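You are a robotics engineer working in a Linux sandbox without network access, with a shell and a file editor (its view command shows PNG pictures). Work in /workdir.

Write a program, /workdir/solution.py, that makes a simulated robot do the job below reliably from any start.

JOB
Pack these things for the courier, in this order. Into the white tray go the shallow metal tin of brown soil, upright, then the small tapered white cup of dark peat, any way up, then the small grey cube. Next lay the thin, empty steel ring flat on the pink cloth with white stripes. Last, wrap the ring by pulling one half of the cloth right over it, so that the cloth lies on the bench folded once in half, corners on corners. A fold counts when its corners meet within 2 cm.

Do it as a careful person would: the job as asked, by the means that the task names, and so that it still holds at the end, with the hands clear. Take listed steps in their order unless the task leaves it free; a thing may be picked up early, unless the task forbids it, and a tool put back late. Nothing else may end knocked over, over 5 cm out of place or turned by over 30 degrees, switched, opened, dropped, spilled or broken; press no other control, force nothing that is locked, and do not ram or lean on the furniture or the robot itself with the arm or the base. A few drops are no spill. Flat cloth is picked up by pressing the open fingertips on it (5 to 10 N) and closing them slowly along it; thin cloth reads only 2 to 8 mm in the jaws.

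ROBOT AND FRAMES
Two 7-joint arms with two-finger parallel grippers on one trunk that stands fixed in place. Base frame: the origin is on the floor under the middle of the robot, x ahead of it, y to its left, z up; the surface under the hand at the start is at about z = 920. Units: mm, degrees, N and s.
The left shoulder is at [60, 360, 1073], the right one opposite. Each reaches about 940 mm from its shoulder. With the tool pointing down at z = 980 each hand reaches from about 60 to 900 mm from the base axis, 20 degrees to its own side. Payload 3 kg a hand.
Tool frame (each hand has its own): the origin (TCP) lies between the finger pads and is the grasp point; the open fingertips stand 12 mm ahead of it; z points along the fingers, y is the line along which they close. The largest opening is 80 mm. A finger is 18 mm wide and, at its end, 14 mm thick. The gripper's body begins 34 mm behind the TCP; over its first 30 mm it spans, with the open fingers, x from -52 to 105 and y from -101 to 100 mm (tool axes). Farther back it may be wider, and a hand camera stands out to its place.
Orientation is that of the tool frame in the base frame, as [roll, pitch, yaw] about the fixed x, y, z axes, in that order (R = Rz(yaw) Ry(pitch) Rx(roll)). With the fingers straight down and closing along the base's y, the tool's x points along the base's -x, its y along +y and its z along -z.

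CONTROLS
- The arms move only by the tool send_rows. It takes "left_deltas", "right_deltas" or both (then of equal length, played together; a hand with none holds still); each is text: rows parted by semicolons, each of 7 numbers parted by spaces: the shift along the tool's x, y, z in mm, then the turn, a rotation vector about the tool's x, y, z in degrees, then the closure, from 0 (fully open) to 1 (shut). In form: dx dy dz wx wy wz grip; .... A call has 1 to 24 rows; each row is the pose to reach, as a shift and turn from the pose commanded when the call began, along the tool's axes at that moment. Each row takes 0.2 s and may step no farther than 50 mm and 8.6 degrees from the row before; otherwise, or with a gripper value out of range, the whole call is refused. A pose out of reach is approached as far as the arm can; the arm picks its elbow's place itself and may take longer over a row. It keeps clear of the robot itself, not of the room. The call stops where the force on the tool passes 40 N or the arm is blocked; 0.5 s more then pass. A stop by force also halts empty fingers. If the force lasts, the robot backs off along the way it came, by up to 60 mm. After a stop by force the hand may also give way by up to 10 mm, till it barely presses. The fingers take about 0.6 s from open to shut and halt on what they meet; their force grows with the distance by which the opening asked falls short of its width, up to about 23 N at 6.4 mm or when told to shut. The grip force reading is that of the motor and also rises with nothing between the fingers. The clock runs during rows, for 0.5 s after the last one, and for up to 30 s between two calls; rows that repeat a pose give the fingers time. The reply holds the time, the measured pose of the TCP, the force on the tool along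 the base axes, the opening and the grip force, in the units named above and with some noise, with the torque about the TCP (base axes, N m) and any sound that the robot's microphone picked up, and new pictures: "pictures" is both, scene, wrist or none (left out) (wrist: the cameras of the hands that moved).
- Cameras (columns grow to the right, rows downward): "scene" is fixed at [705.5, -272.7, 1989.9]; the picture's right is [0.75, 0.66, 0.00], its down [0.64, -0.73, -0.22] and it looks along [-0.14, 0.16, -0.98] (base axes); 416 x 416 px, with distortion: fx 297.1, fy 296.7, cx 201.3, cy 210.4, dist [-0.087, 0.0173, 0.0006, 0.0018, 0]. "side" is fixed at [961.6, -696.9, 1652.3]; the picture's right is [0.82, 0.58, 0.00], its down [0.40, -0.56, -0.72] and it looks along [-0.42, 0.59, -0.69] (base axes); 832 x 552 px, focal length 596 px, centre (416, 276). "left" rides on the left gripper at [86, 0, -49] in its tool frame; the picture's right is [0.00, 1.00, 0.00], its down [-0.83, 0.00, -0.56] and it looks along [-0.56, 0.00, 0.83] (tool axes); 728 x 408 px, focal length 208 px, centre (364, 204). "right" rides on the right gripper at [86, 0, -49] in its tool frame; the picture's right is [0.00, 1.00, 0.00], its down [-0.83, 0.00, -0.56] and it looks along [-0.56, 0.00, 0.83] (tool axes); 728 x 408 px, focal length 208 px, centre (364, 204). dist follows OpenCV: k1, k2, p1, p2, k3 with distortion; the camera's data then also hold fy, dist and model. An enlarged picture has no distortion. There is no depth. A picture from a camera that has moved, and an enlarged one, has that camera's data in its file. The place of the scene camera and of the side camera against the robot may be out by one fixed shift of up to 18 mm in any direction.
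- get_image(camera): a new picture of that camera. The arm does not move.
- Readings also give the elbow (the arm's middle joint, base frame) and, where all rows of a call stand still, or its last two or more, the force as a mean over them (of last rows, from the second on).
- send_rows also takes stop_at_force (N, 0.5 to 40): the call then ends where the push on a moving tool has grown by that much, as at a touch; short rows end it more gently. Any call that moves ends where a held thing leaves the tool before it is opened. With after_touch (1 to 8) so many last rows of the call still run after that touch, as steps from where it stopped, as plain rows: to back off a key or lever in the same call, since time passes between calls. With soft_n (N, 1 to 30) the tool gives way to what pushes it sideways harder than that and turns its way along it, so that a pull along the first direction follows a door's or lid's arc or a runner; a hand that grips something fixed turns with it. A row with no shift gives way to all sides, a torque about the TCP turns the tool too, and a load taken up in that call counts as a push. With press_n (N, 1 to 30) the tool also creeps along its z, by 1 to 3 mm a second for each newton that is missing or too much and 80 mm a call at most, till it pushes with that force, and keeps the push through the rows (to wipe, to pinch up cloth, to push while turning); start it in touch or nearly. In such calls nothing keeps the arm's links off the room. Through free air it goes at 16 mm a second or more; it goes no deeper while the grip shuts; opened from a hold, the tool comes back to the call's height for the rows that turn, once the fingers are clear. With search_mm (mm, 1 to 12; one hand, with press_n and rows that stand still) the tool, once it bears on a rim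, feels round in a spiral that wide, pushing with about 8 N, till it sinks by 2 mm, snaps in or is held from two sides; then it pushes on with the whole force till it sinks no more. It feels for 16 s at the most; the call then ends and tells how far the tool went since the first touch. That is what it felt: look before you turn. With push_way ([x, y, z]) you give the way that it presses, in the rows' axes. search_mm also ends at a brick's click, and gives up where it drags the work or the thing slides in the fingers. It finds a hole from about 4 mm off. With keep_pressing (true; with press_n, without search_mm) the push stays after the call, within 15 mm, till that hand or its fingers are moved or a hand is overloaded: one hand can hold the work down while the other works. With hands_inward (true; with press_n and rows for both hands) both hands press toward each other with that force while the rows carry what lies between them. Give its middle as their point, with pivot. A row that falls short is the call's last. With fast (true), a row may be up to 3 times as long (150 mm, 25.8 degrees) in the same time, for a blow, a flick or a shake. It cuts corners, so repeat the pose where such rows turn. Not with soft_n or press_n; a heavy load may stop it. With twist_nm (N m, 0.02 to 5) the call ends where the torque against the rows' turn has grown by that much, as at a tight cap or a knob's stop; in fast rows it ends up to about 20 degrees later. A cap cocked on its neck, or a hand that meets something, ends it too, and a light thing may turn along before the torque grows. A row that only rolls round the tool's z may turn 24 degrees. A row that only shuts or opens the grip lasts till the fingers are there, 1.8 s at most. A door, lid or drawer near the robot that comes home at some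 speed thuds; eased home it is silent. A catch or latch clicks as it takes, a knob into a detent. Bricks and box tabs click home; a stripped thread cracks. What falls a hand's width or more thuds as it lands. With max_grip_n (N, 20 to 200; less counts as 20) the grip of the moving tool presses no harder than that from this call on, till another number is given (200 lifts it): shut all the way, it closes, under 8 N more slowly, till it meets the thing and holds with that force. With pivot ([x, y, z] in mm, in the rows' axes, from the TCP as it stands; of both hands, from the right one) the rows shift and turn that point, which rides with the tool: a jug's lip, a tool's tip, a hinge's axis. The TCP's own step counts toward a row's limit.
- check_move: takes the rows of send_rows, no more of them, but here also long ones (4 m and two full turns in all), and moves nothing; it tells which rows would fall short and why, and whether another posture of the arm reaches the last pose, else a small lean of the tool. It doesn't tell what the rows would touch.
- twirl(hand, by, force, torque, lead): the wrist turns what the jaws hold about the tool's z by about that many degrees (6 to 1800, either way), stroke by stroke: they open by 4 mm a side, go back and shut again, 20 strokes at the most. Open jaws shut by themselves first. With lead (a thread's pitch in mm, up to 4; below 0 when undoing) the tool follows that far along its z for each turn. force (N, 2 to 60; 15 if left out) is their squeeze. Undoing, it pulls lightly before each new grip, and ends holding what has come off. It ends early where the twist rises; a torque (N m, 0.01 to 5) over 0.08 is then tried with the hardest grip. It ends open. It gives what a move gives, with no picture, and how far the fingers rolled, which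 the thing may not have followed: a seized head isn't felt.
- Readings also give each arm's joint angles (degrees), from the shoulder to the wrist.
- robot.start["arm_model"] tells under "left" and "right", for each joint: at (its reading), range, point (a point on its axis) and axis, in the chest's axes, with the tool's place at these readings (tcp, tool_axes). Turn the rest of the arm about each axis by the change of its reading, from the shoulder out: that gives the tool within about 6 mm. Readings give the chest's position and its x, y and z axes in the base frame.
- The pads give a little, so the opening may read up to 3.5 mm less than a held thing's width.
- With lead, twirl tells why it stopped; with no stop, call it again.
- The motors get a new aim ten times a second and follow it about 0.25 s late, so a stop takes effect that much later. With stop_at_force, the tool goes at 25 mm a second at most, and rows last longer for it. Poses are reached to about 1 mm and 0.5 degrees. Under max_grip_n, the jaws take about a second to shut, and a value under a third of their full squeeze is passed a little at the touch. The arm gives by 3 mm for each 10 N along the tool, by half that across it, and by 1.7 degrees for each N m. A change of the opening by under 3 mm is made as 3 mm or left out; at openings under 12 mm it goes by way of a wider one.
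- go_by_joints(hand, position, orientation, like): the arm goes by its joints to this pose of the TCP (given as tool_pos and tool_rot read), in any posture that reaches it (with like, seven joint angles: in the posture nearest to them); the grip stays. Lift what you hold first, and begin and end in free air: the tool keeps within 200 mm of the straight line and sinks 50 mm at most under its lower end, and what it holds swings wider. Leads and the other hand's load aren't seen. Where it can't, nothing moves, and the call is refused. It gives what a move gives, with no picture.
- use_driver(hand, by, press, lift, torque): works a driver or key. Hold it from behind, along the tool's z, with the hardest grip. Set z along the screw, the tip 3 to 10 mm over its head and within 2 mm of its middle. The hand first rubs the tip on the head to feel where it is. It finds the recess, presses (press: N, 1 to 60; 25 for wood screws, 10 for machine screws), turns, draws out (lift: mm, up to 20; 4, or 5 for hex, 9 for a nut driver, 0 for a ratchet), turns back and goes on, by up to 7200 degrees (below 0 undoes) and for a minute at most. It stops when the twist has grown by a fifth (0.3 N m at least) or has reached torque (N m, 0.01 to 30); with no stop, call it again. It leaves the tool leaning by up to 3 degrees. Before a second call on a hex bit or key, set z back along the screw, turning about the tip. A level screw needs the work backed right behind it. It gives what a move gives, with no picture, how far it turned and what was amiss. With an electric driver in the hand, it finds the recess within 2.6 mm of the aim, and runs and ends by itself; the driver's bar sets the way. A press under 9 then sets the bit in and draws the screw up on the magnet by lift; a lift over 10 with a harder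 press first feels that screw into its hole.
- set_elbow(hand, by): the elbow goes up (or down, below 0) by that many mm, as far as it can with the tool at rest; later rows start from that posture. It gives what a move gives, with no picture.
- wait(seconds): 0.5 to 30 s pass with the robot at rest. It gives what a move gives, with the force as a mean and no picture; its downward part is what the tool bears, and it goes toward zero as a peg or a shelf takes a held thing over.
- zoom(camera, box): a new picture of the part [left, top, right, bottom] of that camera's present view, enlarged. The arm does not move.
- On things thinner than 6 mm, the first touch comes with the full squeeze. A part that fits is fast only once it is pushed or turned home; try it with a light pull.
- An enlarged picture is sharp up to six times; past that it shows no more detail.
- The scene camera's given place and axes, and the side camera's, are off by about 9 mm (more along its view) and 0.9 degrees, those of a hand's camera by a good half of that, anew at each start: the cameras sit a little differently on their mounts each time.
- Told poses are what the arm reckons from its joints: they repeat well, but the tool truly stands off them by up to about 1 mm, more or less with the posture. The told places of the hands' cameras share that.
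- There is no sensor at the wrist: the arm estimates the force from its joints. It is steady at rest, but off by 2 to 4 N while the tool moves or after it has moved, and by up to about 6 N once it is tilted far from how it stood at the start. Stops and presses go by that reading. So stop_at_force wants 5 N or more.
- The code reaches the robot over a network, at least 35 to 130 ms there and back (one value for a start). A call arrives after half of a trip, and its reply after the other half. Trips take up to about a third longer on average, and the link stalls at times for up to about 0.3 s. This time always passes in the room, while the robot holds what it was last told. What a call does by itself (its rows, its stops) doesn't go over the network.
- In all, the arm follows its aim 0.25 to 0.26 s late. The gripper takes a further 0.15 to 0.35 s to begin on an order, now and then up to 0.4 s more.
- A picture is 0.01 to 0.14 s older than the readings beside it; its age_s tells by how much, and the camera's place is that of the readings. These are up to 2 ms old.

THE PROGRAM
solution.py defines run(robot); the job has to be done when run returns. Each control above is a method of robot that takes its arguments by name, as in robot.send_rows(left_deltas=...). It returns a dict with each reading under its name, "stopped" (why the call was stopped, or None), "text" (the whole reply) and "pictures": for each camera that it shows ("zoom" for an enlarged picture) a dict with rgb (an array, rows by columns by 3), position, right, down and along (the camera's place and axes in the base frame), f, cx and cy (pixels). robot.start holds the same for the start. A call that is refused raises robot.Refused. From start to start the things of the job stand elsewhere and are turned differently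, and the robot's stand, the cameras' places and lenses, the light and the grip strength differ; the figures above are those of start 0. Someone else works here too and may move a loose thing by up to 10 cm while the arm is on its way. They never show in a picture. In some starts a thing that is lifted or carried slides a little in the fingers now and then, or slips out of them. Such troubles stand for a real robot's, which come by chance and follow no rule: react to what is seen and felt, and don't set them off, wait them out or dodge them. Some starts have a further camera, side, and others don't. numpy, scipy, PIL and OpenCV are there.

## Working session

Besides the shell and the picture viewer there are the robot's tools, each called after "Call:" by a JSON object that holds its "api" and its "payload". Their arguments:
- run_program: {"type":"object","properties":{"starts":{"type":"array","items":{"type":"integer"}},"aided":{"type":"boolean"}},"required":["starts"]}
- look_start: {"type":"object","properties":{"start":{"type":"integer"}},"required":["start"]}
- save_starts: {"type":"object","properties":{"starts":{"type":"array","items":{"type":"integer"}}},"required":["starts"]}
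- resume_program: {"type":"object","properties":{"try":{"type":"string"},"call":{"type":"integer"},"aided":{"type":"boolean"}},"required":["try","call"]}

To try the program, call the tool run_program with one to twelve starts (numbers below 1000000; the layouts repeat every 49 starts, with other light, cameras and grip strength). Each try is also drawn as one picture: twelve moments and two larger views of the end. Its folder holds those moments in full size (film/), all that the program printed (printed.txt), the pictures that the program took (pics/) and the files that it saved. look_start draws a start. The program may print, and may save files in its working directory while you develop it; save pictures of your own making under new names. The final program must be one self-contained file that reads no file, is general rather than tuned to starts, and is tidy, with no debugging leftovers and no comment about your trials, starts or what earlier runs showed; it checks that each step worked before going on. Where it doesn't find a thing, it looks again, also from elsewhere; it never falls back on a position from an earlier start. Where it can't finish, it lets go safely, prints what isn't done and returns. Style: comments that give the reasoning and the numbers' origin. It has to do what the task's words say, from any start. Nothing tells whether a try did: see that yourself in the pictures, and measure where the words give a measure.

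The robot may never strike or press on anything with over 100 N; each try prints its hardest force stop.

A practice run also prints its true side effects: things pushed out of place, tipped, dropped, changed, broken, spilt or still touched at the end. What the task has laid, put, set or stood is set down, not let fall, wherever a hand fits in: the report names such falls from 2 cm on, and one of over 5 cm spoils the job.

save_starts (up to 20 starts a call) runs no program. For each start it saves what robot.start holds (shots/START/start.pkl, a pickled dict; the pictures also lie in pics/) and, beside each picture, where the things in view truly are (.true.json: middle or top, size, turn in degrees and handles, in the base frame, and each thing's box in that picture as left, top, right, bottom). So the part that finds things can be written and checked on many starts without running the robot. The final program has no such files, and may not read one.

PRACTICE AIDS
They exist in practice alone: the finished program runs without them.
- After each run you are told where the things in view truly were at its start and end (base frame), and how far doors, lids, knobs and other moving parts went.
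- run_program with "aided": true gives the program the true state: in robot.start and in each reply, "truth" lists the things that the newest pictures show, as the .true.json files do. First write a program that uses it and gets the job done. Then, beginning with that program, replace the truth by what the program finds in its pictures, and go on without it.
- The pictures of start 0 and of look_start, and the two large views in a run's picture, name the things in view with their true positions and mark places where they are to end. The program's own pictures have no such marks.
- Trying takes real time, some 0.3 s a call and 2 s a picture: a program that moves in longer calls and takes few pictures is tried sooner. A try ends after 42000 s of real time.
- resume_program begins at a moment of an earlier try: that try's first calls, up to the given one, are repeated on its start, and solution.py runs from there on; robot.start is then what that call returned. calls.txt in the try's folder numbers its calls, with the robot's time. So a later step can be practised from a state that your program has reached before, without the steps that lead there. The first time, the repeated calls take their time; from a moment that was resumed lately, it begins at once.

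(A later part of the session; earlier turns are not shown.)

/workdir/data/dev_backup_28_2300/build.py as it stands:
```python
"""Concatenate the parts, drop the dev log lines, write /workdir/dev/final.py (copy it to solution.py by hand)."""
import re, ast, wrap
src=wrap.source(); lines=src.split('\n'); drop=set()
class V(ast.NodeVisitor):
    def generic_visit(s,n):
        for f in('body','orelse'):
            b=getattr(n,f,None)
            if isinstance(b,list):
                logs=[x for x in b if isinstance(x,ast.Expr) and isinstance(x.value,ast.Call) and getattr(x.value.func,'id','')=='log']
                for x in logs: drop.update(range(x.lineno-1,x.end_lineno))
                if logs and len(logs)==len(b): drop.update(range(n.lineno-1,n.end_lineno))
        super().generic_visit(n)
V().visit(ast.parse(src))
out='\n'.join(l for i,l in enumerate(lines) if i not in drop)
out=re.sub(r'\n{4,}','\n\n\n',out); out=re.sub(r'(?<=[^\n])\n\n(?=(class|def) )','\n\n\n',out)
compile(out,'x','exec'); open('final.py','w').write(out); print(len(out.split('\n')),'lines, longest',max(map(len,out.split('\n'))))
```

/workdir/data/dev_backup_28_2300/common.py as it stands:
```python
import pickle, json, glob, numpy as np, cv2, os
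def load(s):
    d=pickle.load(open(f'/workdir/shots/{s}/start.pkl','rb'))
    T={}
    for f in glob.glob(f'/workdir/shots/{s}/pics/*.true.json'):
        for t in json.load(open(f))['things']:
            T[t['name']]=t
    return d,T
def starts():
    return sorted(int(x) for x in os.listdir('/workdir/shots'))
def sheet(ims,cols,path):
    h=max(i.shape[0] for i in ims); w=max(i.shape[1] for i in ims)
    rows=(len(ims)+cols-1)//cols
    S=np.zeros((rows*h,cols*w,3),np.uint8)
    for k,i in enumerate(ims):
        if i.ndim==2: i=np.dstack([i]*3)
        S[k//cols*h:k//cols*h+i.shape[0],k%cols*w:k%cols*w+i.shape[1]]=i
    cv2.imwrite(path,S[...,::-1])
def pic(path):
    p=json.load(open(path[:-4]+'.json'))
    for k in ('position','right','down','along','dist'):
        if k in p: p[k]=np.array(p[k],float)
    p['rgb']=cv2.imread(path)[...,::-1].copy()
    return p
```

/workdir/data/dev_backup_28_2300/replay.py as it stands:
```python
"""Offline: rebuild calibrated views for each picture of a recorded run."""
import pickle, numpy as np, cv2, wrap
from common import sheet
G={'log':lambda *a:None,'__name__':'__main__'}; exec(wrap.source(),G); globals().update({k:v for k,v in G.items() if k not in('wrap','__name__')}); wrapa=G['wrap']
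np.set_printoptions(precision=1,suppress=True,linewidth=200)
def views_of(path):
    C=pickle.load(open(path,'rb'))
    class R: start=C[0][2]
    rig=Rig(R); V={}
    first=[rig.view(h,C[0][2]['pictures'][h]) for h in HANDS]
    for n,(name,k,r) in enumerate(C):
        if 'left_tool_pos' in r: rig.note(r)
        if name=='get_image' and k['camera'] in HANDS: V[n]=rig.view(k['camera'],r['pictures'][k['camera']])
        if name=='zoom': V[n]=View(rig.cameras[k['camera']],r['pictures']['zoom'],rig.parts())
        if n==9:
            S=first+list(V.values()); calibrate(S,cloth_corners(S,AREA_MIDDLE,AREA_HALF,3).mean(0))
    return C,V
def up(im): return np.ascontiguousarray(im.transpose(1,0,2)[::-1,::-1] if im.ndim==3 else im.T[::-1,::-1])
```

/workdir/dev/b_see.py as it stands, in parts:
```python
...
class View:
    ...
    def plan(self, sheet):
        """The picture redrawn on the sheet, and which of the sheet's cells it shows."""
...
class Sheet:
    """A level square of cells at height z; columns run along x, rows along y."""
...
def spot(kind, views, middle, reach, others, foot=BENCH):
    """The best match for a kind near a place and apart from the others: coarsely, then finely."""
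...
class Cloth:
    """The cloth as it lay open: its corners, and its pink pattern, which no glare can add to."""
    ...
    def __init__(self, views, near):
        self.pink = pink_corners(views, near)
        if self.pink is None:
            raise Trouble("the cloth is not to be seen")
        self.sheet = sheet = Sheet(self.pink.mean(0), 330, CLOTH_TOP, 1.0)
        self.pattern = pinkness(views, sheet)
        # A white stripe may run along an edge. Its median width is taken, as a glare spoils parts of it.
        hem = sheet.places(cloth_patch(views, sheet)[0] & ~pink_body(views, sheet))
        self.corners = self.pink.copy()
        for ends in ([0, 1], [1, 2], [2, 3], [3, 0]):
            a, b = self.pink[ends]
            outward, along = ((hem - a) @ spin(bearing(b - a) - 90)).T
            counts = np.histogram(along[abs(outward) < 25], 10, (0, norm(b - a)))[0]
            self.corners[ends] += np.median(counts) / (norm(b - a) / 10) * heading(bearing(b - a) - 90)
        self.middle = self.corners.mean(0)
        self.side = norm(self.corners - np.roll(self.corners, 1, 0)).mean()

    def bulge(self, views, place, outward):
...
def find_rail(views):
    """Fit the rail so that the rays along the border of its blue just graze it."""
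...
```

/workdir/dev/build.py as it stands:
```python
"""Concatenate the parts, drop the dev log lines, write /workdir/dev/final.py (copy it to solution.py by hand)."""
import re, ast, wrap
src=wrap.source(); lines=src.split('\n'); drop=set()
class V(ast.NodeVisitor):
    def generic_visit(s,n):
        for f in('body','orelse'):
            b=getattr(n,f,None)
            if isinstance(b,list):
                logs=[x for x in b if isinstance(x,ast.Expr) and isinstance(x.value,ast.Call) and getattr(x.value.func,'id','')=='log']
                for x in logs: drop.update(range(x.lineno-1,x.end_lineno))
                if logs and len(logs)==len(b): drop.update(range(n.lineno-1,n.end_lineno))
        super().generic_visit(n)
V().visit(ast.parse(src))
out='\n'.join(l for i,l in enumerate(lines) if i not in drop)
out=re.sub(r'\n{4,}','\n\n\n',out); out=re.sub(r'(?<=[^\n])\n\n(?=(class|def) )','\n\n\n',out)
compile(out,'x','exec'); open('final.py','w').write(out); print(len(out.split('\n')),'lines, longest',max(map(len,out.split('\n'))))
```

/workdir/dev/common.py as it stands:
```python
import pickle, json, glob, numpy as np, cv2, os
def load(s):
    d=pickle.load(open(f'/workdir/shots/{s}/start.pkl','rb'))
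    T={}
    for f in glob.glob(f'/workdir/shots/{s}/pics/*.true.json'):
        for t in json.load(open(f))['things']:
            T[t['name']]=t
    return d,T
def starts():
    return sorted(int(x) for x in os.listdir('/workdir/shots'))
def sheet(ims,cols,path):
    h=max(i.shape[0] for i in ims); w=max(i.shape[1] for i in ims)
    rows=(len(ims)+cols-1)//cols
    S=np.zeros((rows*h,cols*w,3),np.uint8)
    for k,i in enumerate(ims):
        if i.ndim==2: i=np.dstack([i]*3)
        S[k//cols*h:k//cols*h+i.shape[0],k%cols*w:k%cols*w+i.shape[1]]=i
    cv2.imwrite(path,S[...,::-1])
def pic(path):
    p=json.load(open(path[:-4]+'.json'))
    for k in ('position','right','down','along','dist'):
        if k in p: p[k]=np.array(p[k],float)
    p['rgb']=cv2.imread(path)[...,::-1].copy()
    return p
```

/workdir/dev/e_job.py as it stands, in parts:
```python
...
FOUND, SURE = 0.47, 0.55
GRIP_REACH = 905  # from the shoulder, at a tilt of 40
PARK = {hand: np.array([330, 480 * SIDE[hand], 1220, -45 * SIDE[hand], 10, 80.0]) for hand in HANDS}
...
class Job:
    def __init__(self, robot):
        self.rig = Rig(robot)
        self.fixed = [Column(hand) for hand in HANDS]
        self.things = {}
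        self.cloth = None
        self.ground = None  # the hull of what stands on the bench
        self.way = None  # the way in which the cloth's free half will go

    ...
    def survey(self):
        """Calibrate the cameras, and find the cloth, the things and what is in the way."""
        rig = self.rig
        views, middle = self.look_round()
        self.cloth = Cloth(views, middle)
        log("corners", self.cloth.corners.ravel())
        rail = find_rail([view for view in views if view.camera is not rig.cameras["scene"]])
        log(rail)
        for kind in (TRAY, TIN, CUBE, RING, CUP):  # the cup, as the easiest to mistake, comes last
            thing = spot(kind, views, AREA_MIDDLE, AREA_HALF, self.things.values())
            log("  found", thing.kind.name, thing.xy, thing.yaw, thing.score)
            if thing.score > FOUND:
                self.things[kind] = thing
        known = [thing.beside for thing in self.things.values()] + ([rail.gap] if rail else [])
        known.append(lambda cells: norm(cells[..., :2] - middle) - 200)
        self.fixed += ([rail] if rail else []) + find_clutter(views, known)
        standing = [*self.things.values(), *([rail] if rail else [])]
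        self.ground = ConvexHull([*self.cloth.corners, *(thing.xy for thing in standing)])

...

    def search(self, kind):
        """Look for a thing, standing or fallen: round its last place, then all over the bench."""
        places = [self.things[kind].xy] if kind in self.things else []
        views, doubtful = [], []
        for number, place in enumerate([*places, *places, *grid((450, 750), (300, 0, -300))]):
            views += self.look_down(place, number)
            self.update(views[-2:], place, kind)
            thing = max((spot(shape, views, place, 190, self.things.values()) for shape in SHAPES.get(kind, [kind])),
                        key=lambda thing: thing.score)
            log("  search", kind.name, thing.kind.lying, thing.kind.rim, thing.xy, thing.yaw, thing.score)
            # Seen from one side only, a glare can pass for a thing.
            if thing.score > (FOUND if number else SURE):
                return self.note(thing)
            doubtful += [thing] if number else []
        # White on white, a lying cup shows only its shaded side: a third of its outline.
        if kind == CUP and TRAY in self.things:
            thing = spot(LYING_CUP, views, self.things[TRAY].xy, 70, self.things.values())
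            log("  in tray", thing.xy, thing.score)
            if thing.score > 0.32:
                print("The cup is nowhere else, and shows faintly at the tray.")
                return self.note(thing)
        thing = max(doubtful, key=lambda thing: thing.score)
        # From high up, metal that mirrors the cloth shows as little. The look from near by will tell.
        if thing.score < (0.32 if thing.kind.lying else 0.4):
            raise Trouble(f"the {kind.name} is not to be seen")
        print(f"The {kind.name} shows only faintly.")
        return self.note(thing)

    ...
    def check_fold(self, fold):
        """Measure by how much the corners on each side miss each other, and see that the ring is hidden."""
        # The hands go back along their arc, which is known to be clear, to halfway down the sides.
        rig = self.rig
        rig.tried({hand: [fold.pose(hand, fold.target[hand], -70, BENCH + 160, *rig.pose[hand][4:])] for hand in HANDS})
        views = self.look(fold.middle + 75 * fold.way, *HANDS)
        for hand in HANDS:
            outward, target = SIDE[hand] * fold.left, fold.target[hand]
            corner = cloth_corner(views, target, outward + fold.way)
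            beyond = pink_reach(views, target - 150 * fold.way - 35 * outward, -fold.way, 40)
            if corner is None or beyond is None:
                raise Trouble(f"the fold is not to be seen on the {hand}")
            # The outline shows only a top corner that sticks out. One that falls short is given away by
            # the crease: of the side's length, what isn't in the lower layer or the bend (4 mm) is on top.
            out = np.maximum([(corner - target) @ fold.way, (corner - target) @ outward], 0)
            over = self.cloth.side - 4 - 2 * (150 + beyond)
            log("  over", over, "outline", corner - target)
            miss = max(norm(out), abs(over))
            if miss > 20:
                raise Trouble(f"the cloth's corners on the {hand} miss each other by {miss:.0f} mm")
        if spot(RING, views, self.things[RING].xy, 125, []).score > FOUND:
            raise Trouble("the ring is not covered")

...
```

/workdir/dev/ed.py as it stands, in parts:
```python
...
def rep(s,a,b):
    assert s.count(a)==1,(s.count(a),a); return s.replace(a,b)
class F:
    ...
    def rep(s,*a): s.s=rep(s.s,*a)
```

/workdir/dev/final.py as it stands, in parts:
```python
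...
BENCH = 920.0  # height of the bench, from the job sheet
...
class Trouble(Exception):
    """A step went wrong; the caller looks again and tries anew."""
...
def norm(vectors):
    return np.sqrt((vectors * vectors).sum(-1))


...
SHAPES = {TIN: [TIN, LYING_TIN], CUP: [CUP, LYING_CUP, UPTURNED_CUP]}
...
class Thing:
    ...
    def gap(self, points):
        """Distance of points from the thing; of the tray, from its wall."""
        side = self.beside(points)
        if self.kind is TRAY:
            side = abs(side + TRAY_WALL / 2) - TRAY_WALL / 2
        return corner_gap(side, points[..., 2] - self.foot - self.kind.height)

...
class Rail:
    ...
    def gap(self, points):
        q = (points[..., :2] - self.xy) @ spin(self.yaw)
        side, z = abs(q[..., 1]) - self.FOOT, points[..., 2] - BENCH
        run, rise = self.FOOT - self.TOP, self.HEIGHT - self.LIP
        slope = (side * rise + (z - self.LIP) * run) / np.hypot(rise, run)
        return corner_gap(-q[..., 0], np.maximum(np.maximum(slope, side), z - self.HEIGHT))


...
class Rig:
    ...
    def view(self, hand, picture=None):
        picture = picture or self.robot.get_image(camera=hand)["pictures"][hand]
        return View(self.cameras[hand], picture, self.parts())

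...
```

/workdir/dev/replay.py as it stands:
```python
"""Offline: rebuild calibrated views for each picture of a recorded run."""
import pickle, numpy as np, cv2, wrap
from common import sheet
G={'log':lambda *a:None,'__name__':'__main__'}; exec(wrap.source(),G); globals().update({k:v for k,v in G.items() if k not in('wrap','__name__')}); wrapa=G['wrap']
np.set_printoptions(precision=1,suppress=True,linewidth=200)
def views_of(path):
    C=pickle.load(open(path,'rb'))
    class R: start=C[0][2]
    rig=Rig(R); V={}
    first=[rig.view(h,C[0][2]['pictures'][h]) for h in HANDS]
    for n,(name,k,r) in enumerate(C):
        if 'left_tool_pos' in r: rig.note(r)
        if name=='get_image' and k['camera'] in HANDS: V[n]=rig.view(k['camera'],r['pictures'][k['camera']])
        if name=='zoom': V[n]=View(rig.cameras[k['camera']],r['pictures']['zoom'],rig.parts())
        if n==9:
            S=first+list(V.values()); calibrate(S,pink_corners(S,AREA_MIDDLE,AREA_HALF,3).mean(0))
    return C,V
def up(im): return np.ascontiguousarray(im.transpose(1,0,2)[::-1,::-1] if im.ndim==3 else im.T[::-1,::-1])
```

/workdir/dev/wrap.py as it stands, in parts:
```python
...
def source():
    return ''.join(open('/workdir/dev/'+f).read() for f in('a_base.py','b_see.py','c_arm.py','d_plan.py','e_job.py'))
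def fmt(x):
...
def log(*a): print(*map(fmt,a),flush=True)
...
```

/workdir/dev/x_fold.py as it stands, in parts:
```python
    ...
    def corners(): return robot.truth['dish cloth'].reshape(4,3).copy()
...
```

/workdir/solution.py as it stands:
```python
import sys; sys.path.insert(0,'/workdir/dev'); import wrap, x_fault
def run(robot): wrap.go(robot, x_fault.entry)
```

View /workdir/runs/044_start66/film.png

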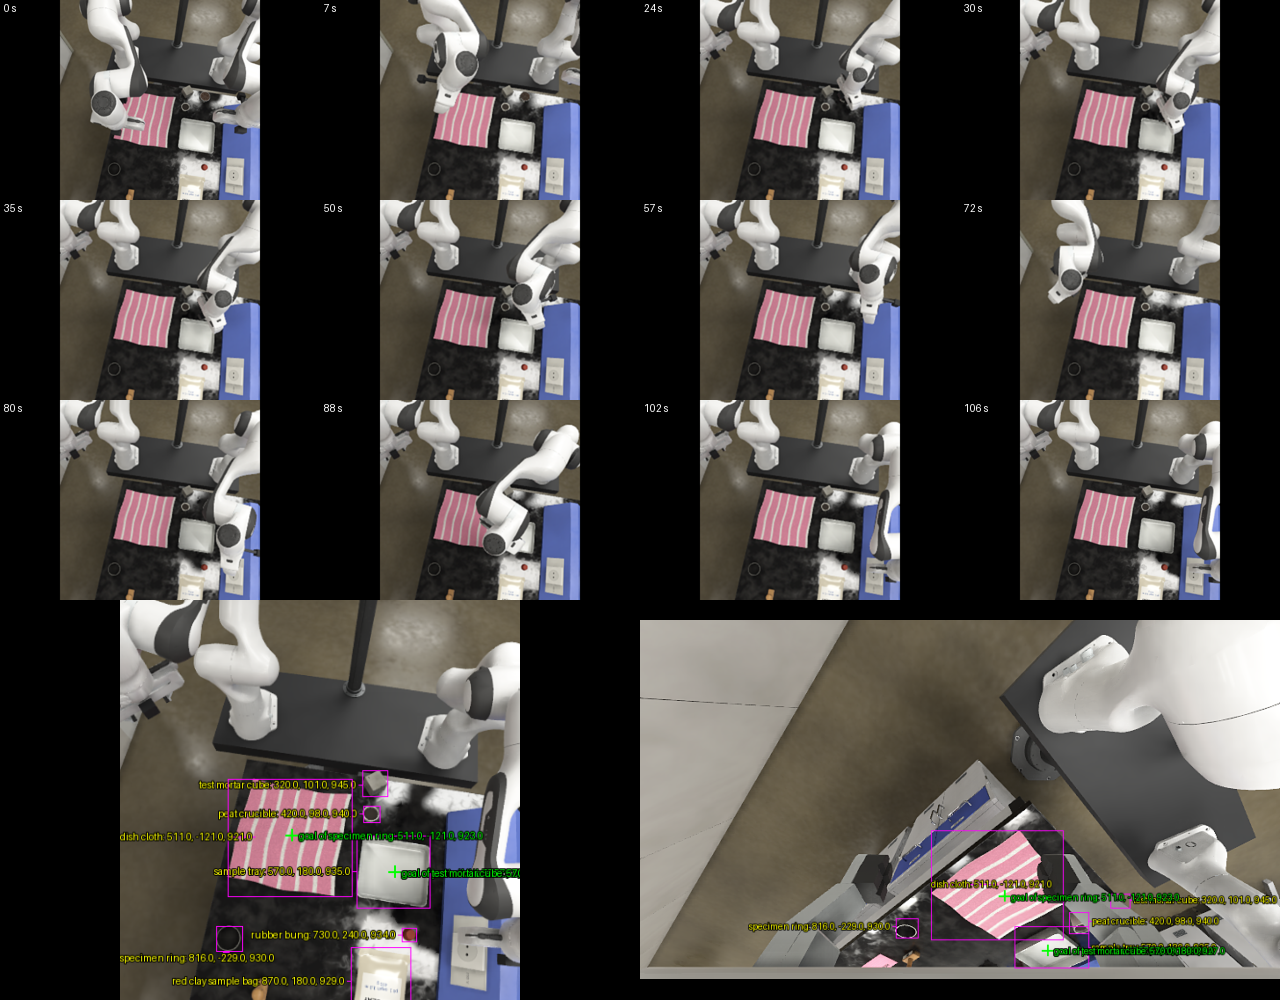

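```bash
cd /workdir/dev; cat > t_fc2.py <<'EOF'
from replay import *
import sys
rows=[]
for name in sys.argv[1:]:
    C,V=views_of(f'/workdir/data/runs/{name}.pkl'); K=np.array([t['own_corners'] for c in C[:10] for t in c[2].get('truth',[]) if 'own_corners' in t][-1])[:,:2]; sh=Sheet(K.mean(0),250,CLOTH_TOP,1.7)
    hi=[n for n in V if n>20 and C[n][1].get('camera')=='left' and C[n][2]['left_tool_pos'][2]>1200]
    last=[n for n in V if C[n][1].get('camera')=='left'][-1]
    row=[]
    for n in (hi[0],last):
        im,m=V[n].plan(sh); row.append(up(np.where(m[...,None],im,im//3)))
    rows.append(np.vstack(row))
cv2.imwrite('/workdir/view/a.png',np.hstack(rows)[...,::-1])
EOF
python t_fc2.py 044_61 044_65 044_52 044_57 044_58; for s in 61 65 52 57 58; do grep -m1 'cloth found' ../runs/044_start$s/log.txt; done
```

```text
cloth found [ 465.2   76.3  249.5 -127.   457.2 -338.2  618.8 -152.7]
cloth found [ 467.    78.9  250.5 -125.1  438.4 -330.2  655.  -138. ]
cloth found [ 503.7  -37.7  360.  -306.3  643.1 -322.4  645.5  -23.2]
cloth found [ 418.3   86.   417.7 -215.1  551.8 -217.1  711.4   70.5]
cloth found [ 421.2   38.3  412.8 -261.8  569.5 -269.9  569.9   26.2]Traceback (most recent call last):
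  File "/workdir/dev/t_fc2.py", line 6, in <module>
    hi=[n for n in V if n>20 and C[n][1].get('camera')=='left' and C[n][2]['left_tool_pos'][2]>1200]
                                                                   ~~~~~~~^^^^^^^^^^^^^^^^^
KeyError: 'left_tool_pos'
```

View /workdir/view/a.png

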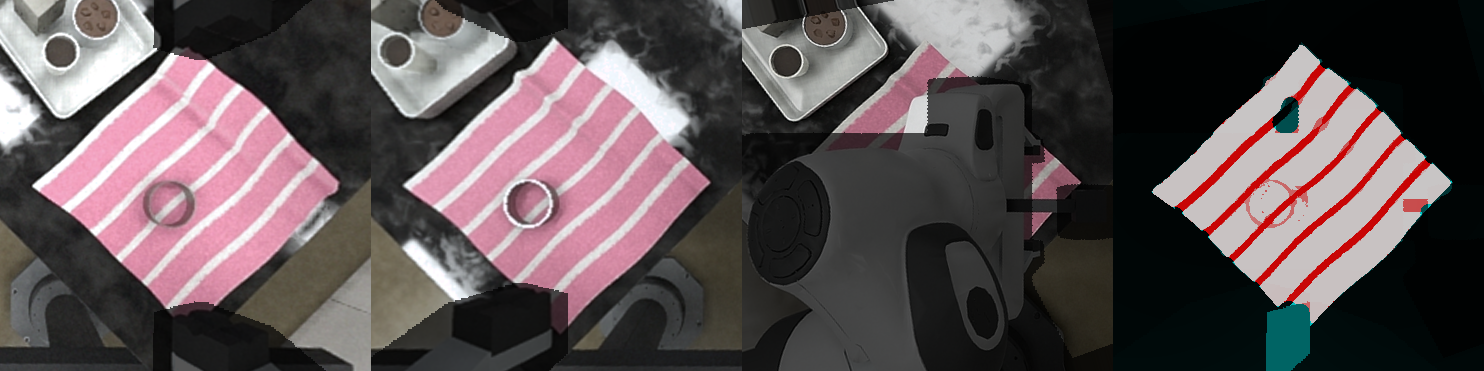

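```bash
cd /workdir/dev; sed -i "s/C\[n\]\[2\]\['left_tool_pos'\]\[2\]>1200/V[n].told[0][2]>1250/" t_fc2.py; python t_fc2.py 044_61 044_65 044_52 044_57 044_58 && echo drawn
```

```text
drawn
```

View /workdir/view/a.png

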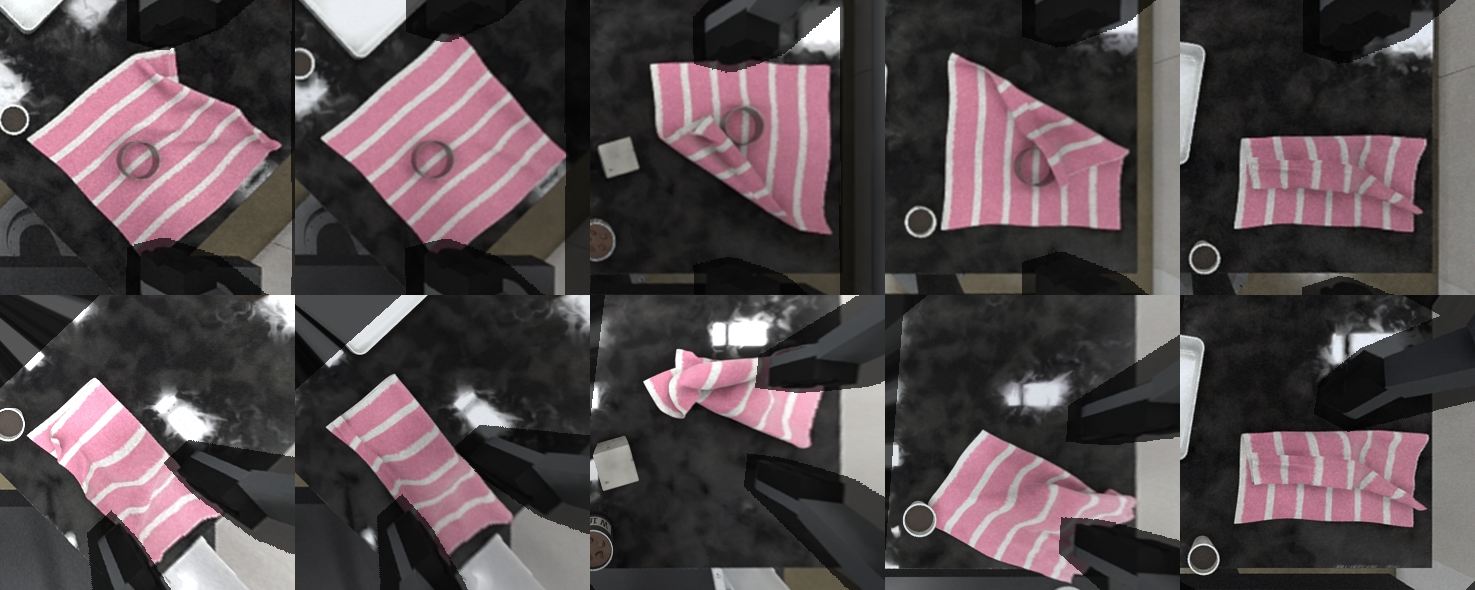

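```bash
cd /workdir/dev; PYTHONPATH=. python - <<'EOF'
from ed import F
with F('b_see.py') as f:
    f.rep('''        self.side = norm(self.corners - np.roll(self.corners, 1, 0)).mean()
''','''        self.sides = norm(self.corners - np.roll(self.corners, 1, 0))
''')
with F('e_job.py') as f:
    f.rep('''        self.cloth = Cloth(views, middle)
        log("cloth found", self.cloth.corners.ravel())
''','''        cloth = Cloth(views, middle)
        log("cloth found", cloth.corners.ravel(), cloth.sides)
        # With a side out by more than the fold may miss by, a pull would only crumple it.
        if abs(cloth.sides - self.cloth.sides.mean()).max() > FOLD_MISS:
            raise Trouble("the cloth no longer lies open and flat")
        self.cloth = cloth
''')
    f.rep('''self.cloth.side - 4 -''','''self.cloth.sides.mean() - 4 -''')
    f.rep('''            if miss > 20:
''','''            if miss > FOLD_MISS:
''')
    f.rep('''GRIP_REACH = 905''','''FOLD_MISS = 20  # from the job sheet
GRIP_REACH = 905''')
    f.rep('''        self.cloth = None
''','''        self.cloth = self.rail = None
''')
    f.rep('''        rail = find_rail([view for view in views if view.camera is not rig.cameras["scene"]])
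''','''        self.rail = rail = find_rail([view for view in views if view.camera is not rig.cameras["scene"]])
''')
    f.rep('''            thing = max((spot(shape, views, place, 190, self.things.values()) for shape in SHAPES.get(kind, [kind])),
                        key=lambda thing: thing.score)
''','''            thing = self.best_match(kind, views, place)
''')
    f.rep('''    def search(self, kind):
''','''    def best_match(self, kind, views, place):
        """The best match round a place for a thing, however it lies. A socket on the rail is none."""
        matches = [spot(shape, views, place, 190, self.things.values()) for shape in SHAPES.get(kind, [kind])]
        matches = [thing for thing in matches if not self.rail or self.rail.gap(np.r_[thing.xy, BENCH]) > 0]
        return max(matches, key=lambda thing: thing.score, default=Thing(kind, place))

    def search(self, kind):
''')
EOF
grep -n '\.side\b' *.py | grep -v '^t_\|^x_\|final' ; python wrap.py; python build.py; awk 'length>120' final.py | wc -l; python -m pyflakes final.py 2>&1 | head; cat t_cube.py | head -20; ls ../runs/043_start868/pics | head -20
```

```text
frozen
1875 lines, longest 120
0
python3.13: No module named pyflakes
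import pickle,numpy as np,cv2
C=pickle.load(open('/workdir/data/runs/034_599.pkl','rb'))
out=[]
for n,c in enumerate(C):
    for k,p in c[2].get('pictures',{}).items():
        if k in('left',) and 44<n<80:
            t=[t for t in c[2].get('truth',[]) if t['name']=='test mortar cube']
            if not t: continue
            X=np.array(t[0]['centre'])-p['position']; q=np.array([p['right'],p['down'],p['along']])@X
            u,v=p['f']*q[:2]/q[2]+[p['cx'],p['cy']]; r=p['f']*55/q[2]
            im=cv2.getRectSubPix(p['rgb'],(int(2*r),int(2*r)),(float(u),float(v)))
            im=cv2.resize(im,(330,330),interpolation=cv2.INTER_CUBIC); cv2.putText(im,'%d tilt %s'%(n,t[0].get('tilt')),(5,20),0,.7,(255,255,0),2); out.append(im)
cv2.imwrite('/workdir/view/cube599.png',np.hstack(out)[...,::-1]); print(len(out))
000_left.json
000_left.png
000_right.json
000_right.png
000_scene.json
000_scene.png
000_side.json
000_side.png
001_zoom.json
001_zoom.png
003_left.json
003_left.png
004_right.json
004_right.png
005_zoom.json
005_zoom.png
008_left.json
008_left.png
009_right.json
009_right.png
```

```bash
cd /workdir/dev && python build.py && cp final.py ../solution.py && wc -l ../solution.py && python -c "import ast;ast.parse(open('/workdir/solution.py').read())" && sed -n 1,330p ../solution.py
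```

```text
1875 lines, longest 120
1874 ../solution.py
"""Pack the tin, the cup and the cube into the tray, then wrap the ring in the cloth.

How it goes about it:
  1. Both hands look at the cloth from several sides. The pictures have to agree, which
     gives the true mounting of each camera; after that, places are good to about 1 mm.
  2. A thing is found by the outline of its top, in pictures redrawn as plans at that height.
  3. Grips, places and ways are chosen by the room that they leave round a model of the hand.
  4. Each step is looked at or felt before and after, and is done again if it went wrong.

Units are mm, degrees and N, in the base frame. A pose is [x, y, z, yaw, tilt, opening]: yaw 0
has the hand's camera on the robot's side, and a tilt above 0 raises the camera's side.
"""
import itertools
from contextlib import suppress
from dataclasses import dataclass, replace

import cv2
import numpy as np
from scipy.optimize import least_squares
from scipy.spatial import ConvexHull, cKDTree
from scipy.spatial.transform import Rotation

BENCH = 920.0  # height of the bench, from the job sheet
CLOTH_TOP, TRAY_FLOOR = BENCH + 2, BENCH + 4  # over it by the cloth's and the tray's thickness
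HANDS = ("left", "right")
SIDE = {"left": 1, "right": -1}
SHOULDER = {hand: np.array([60.0, 360 * SIDE[hand], 1073]) for hand in HANDS}
# A square that holds all that the hands can reach in front of the robot.
AREA_MIDDLE, AREA_HALF = np.array([600.0, 0.0]), 620


class Trouble(Exception):
    """A step went wrong; the caller looks again and tries anew."""


class Lost(Trouble):
    """The tray has gone from where it was."""


class Halt(Exception):
    """To go on might do harm."""


# ---------------------------------------------------------------- geometry


def heading(angle):
    """The level unit vector, or vectors, at this angle from the base's x."""
    angle = np.radians(angle)
    return np.stack([np.cos(angle), np.sin(angle)], -1)


def bearing(vector):
    return np.degrees(np.arctan2(vector[..., 1], vector[..., 0]))


def wrap(angle, period=360):
    return (angle + period / 2) % period - period / 2


def norm(vectors):
    return np.sqrt((vectors * vectors).sum(-1))


def unit(vector):
    return vector / norm(vector)


def spin(angle):
    """Columns: the level axes of a frame that is turned by this angle."""
    return np.stack([heading(angle), heading(angle + 90)], -1)


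def grid(*values):
    """All combinations of these values, one to a row."""
    return np.array(list(itertools.product(*values)), float)


def axes(poses):
    """The tool's axes, as columns, at one pose or many."""
    yaw, tilt = np.radians(poses[..., 3]), np.radians(poses[..., 4])
    cy, sy, ct, st = np.cos(yaw), np.sin(yaw), np.cos(tilt), np.sin(tilt)
    return np.stack([np.stack([-cy * ct, -sy * ct, st], -1),
                     np.stack([-sy, cy, 0 * cy], -1),
                     np.stack([-cy * st, -sy * st, -ct], -1)], -1)


def carried(points, poses):
    """Where points of the tool frame are at one pose or many."""
    return points @ np.swapaxes(axes(poses), -1, -2) + poses[..., None, :3]


def at_height(pose, z):
    return np.r_[pose[:2], z, pose[3:]]


def opened(pose, opening):
    return np.r_[pose[:5], opening]


def block(x, y, z, pitch=12):
    """Points on the faces of a box with these ranges."""
    ranges = np.sort([x, y, z], 1)
    points = grid(*(np.linspace(a, b, int(np.ceil((b - a) / pitch)) + 1) for a, b in ranges))
    return points[((points == ranges[:, 0]) | (points == ranges[:, 1])).any(1)]


def drum(radius, heights):
    """Points on a cylinder round the z axis."""
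    rim = radius * heading(np.arange(0, 360, 22.5))
    return np.vstack([np.c_[rim, np.full(len(rim), z)] for z in heights])


# The hand's parts in its tool frame. The job sheet gives only the box round them all, too
# coarse beside the rail; these sizes are read from pictures of one hand taken by the other.
BODY = [block((-22, 22), (-102, 102), (-34, -112), 22),  # housing
        block((-53, -30), (-18, 18), (-44, -83), 20),  # box on its back
        drum(21, (-17, 17))[:, [0, 2, 1]] + (94, 0, -67),  # camera, with 3 mm for its mounting
        block((-30, 30), (20, 90), (-115, -155), 40),  # button head
        drum(45, (-110, -140, -170, -210))]  # wrist


def fingers(opening):
    """The two fingers: 15 mm thick at the pad, flaring to 27 mm at the root."""
    section = np.array([(0, 12), (15, 12), (0, 3), (15, 3), (0, -6), (16, -6), (21, -14),
                        (27, -22), (15, -22), (27, -34), (15, -34)], float)
    return [np.array([(x, side * (opening / 2 + y), z) for x in (-9.5, 0, 9.5) for y, z in section])
            for side in (-1, 1)]


def hand_points(opening):
    return np.vstack(fingers(opening) + BODY)


# ---------------------------------------------------------------- the things

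@dataclass(frozen=True, eq=False)
class Kind:
    """A thing's shape: an upright prism on a rectangle with round corners (or a circle).

    Shapes of one name are equal: they are the same thing, standing or lying.
    """
    name: str
    half: tuple  # half of its length and width; the jaws close across the width
    corner: float  # radius of the corners
    height: float
    rim: float  # how far inside the outline the middle of its bright rim runs
    period: float  # the turn after which it looks the same; 0 if round
    grip: float = 0  # height of the grip above its foot
    slopes: tuple = ()  # of a round thing on its side: the angles at which its axis may rise toward its open end, x
    taper: float = 0  # by how much its radius then grows for each mm along x
    upset: bool = False  # it has to be stood up before it is packed

    @property
    def lying(self):
        return bool(self.slopes)

    def __eq__(self, other):
        return isinstance(other, Kind) and self.name == other.name

    def __hash__(self):
        return hash(self.name)


# Sizes as measured on the things. The grips keep the fingertips (12 mm below the grip) off
# the bench and lie above the middle, so that the thing hangs steadily.
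TIN = Kind("tin", (30, 30), 30, 28, 0.5, 0, 19)
CUP = Kind("cup", (23, 23), 23, 40, 1.8, 0, 31)
CUBE = Kind("cube", (25, 25), 0, 50, 0, 90, 35)
RING = Kind("ring", (32, 32), 32, 20, 1.0, 0, 16)
TRAY = Kind("tray", (95, 85), 14, 30, 0.5, 180)
# How the tin and the cup may come to rest after a fall.
LYING_TIN = Kind("tin", (14, 30), 0, 60, 0, 180, 35, slopes=(0,), upset=True)
# With its base on the tray's rim it rests at 25 to 60 degrees: outside these it tips over or off the rim.
LEANING_TIN = replace(LYING_TIN, period=360, slopes=(28, 42, 56))
UPTURNED_TIN = replace(TIN, upset=True)
ENDWISE_TIN = replace(LYING_TIN, half=(30, 14), grip=44)  # the lying tin, for jaws that close on its ends
LYING_CUP = Kind("cup", (20, 19.3), 0, 44, 0, 360, 18, slopes=(10.5,), taper=0.185)
UPTURNED_CUP = replace(CUP, rim=7.4, grip=25)
SHAPES = {TIN: [TIN, LYING_TIN, LEANING_TIN, UPTURNED_TIN], CUP: [CUP, LYING_CUP, UPTURNED_CUP]}
PEG = Kind("something", (10, 10), 10, 40, 0, 0)  # stands for what is felt but not seen
TRAY_WALL = 8  # the tray's wall leans, and takes this much of its floor


@dataclass
class Thing:
    kind: Kind
    xy: np.ndarray
    yaw: float = 0.0
    foot: float = BENCH
    score: float = 0.0  # how well it matched the pictures, 0 to 1

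    def beside(self, points):
        """Level distance of points from the outline; below 0 inside."""
        kind = self.kind
        q = abs((points[..., :2] - self.xy) @ spin(self.yaw)) - np.subtract(kind.half, kind.corner)
        return norm(np.maximum(q, 0)) + np.minimum(q.max(-1), 0) - kind.corner

    def gap(self, points):
        """Distance of points from the thing; of the tray, from its wall."""
        side = self.beside(points)
        if self.kind is TRAY:
            side = abs(side + TRAY_WALL / 2) - TRAY_WALL / 2
        return corner_gap(side, points[..., 2] - self.foot - self.kind.height)

    def outline(self, inset=0.0, pitch=1.0):
        """Points along the outline, from the thing's middle, and the angles of their normals."""
        core, radius = np.subtract(self.kind.half, self.kind.corner), self.kind.corner - inset
        corners = core * [(1, 1), (-1, 1), (-1, -1), (1, -1)]
        points, normals = [], []
        for i in range(4):
            bend = 90 * i + np.linspace(0, 90, int(radius * np.pi / 2 / pitch), endpoint=False)
            a, b = corners[[i, (i + 1) % 4]] + radius * heading(90 * i + 90)
            side = np.linspace(a, b, int(norm(b - a) / pitch), endpoint=False)
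            points += [corners[i] + radius * heading(bend), side]
            normals += [bend, np.full(len(side), 90 * i + 90)]
        return np.vstack(points) @ spin(self.yaw).T, np.concatenate(normals) + self.yaw

    def points(self):
        """Points on its side, from foot to top."""
        rim = self.xy + self.outline(pitch=10)[0]
        return np.vstack([np.c_[rim, np.full(len(rim), self.foot + z)]
                          for z in np.linspace(0, self.kind.height, 3)])


def corner_gap(side, above):
    """Distance from a prism, given the distances beside it and above its top."""
    return np.where((side > 0) & (above > 0), np.hypot(side, above), np.maximum(side, above))


@dataclass
class Rail:
    """The blue socket rail: a long prism with sloping sides, cut off square at its near end."""
    xy: np.ndarray  # middle of the near end
    yaw: float  # the way it runs from there
    # Its section, by triangulation: half widths at the foot and the top, its height, and the
    # height of the upright lip at its foot.
    FOOT, TOP, HEIGHT, LIP = 131.0, 23.0, 130.0, 10.0

    def gap(self, points):
        q = (points[..., :2] - self.xy) @ spin(self.yaw)
        side, z = abs(q[..., 1]) - self.FOOT, points[..., 2] - BENCH
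        run, rise = self.FOOT - self.TOP, self.HEIGHT - self.LIP
        slope = (side * rise + (z - self.LIP) * run) / np.hypot(rise, run)
        return corner_gap(-q[..., 0], np.maximum(np.maximum(slope, side), z - self.HEIGHT))


class Clutter:
    """Things that are none of the job's: a patch of the bench, all taken as of one height."""

    def __init__(self, sheet, patch, height):
        self.sheet, self.height = sheet, height
        cells = cv2.distanceTransform((~patch).astype(np.uint8), cv2.DIST_L2, 5)
        self.distance = sheet.cell * np.minimum(cells, sheet.count)  # it is endless if the patch is empty

    def gap(self, points):
        return corner_gap(self.distance[self.sheet.cells(points)], points[..., 2] - BENCH - self.height)


class Column:
    """An arm's own base and shoulder, which stand within 100 mm of its first axis."""

    def __init__(self, hand):
        self.xy = SHOULDER[hand][:2]

    def gap(self, points):
        return norm(points[..., :2] - self.xy) - 100


# ---------------------------------------------------------------- pictures


class Camera:
    """What is learnt about one camera: its colour cast, and how it truly sits on its mount."""

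    def __init__(self, rgb, shift, turn):
        # Most of the room is black, grey or white, so the middling tint is near the cast, however
        # strong that is. The pixels that are neutral by it, within 15 %, then tell it more exactly.
        pixels = rgb.reshape(-1, 3)[::7].astype(float)
        pixels = pixels[(pixels.max(1) > 20) & (pixels.max(1) < 250)]
        tints = pixels / pixels.mean(1, keepdims=True)
        self.cast = np.median(tints, 0)
        for _ in range(4):
            self.cast = np.median(tints[np.ptp(tints / self.cast, axis=1) < 0.15], 0)
        self.mount = np.zeros(6)  # shift and turn against the told pose, in the camera's axes
        self.doubt = np.repeat([shift, turn], 3)  # how large these are likely to be


class View:
    """One picture, with the pixels marked that the robot's own parts don't hide."""

    def __init__(self, camera, picture, parts):
        self.camera = camera
        rgb = picture["rgb"]
        balanced = rgb / camera.cast
        # A clipped channel reads too low. In white and in pink it is no lower than the others.
        self.rgb = np.where(rgb > 250, balanced.max(2, keepdims=True), balanced).clip(0, 255).astype(np.uint8)
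        # The told centre counts from the picture's corner, OpenCV from the first pixel's middle.
        self.lens = np.array([[picture["f"], 0, picture["cx"] - 0.5],
                              [0, picture["f"], picture["cy"] - 0.5], [0, 0, 1]])
        self.told = (np.array(picture["position"], float),
                     np.array([picture["right"], picture["down"], picture["along"]], float).T)
        self.parts = parts
        self.mask()

    def frame(self, mount=None):
        """The camera's true place and axes."""
        mount = self.camera.mount if mount is None else mount
        place, told = self.told
        return place + told @ mount[:3], told @ Rotation.from_rotvec(mount[3:], degrees=True).as_matrix()

    def mask(self):
        place, frame = self.frame()
        hidden = np.zeros(self.rgb.shape[:2], np.uint8)
        for part in self.parts:
            q = (part - place) @ frame @ self.lens.T
            q = q[q[:, 2] > 10]
            if len(q) > 2 and norm(part.mean(0) - place) > 40:  # not the camera's own case
                cv2.fillConvexPoly(hidden, cv2.convexHull((q[:, :2] / q[:, 2:]).astype(np.int32)), 1)
        hidden[[0, -1]] = hidden[:, [0, -1]] = 1
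        self.open = 1 - cv2.dilate(hidden, np.ones((7, 7), np.uint8))

    def sharpness(self, points):
        """Pixels to the millimetre, roughly, on a level face at these points."""
        way = self.frame()[0] - points
        return self.lens[0, 0] * np.sqrt(np.maximum(way[..., 2], 0) / norm(way) ** 3)

    def weight(self, points):
        """How much the view counts there; beyond 1.5 pixels to the mm there is no more to gain."""
        return np.minimum(self.sharpness(points), 1.5) ** 2
```

```bash
cd /workdir && cmp dev/final.py solution.py && echo same; ls; python - <<'E'
for s in range(870,900): print(s, s%49, end=' | ')
E
```

```text
same
data
dev
pics
runs
shots
solution.py
start0
view
870 37 | 871 38 | 872 39 | 873 40 | 874 41 | 875 42 | 876 43 | 877 44 | 878 45 | 879 46 | 880 47 | 881 48 | 882 0 | 883 1 | 884 2 | 885 3 | 886 4 | 887 5 | 888 6 | 889 7 | 890 8 | 891 9 | 892 10 | 893 11 | 894 12 | 895 13 | 896 14 | 897 15 | 898 16 | 899 17 | 
```

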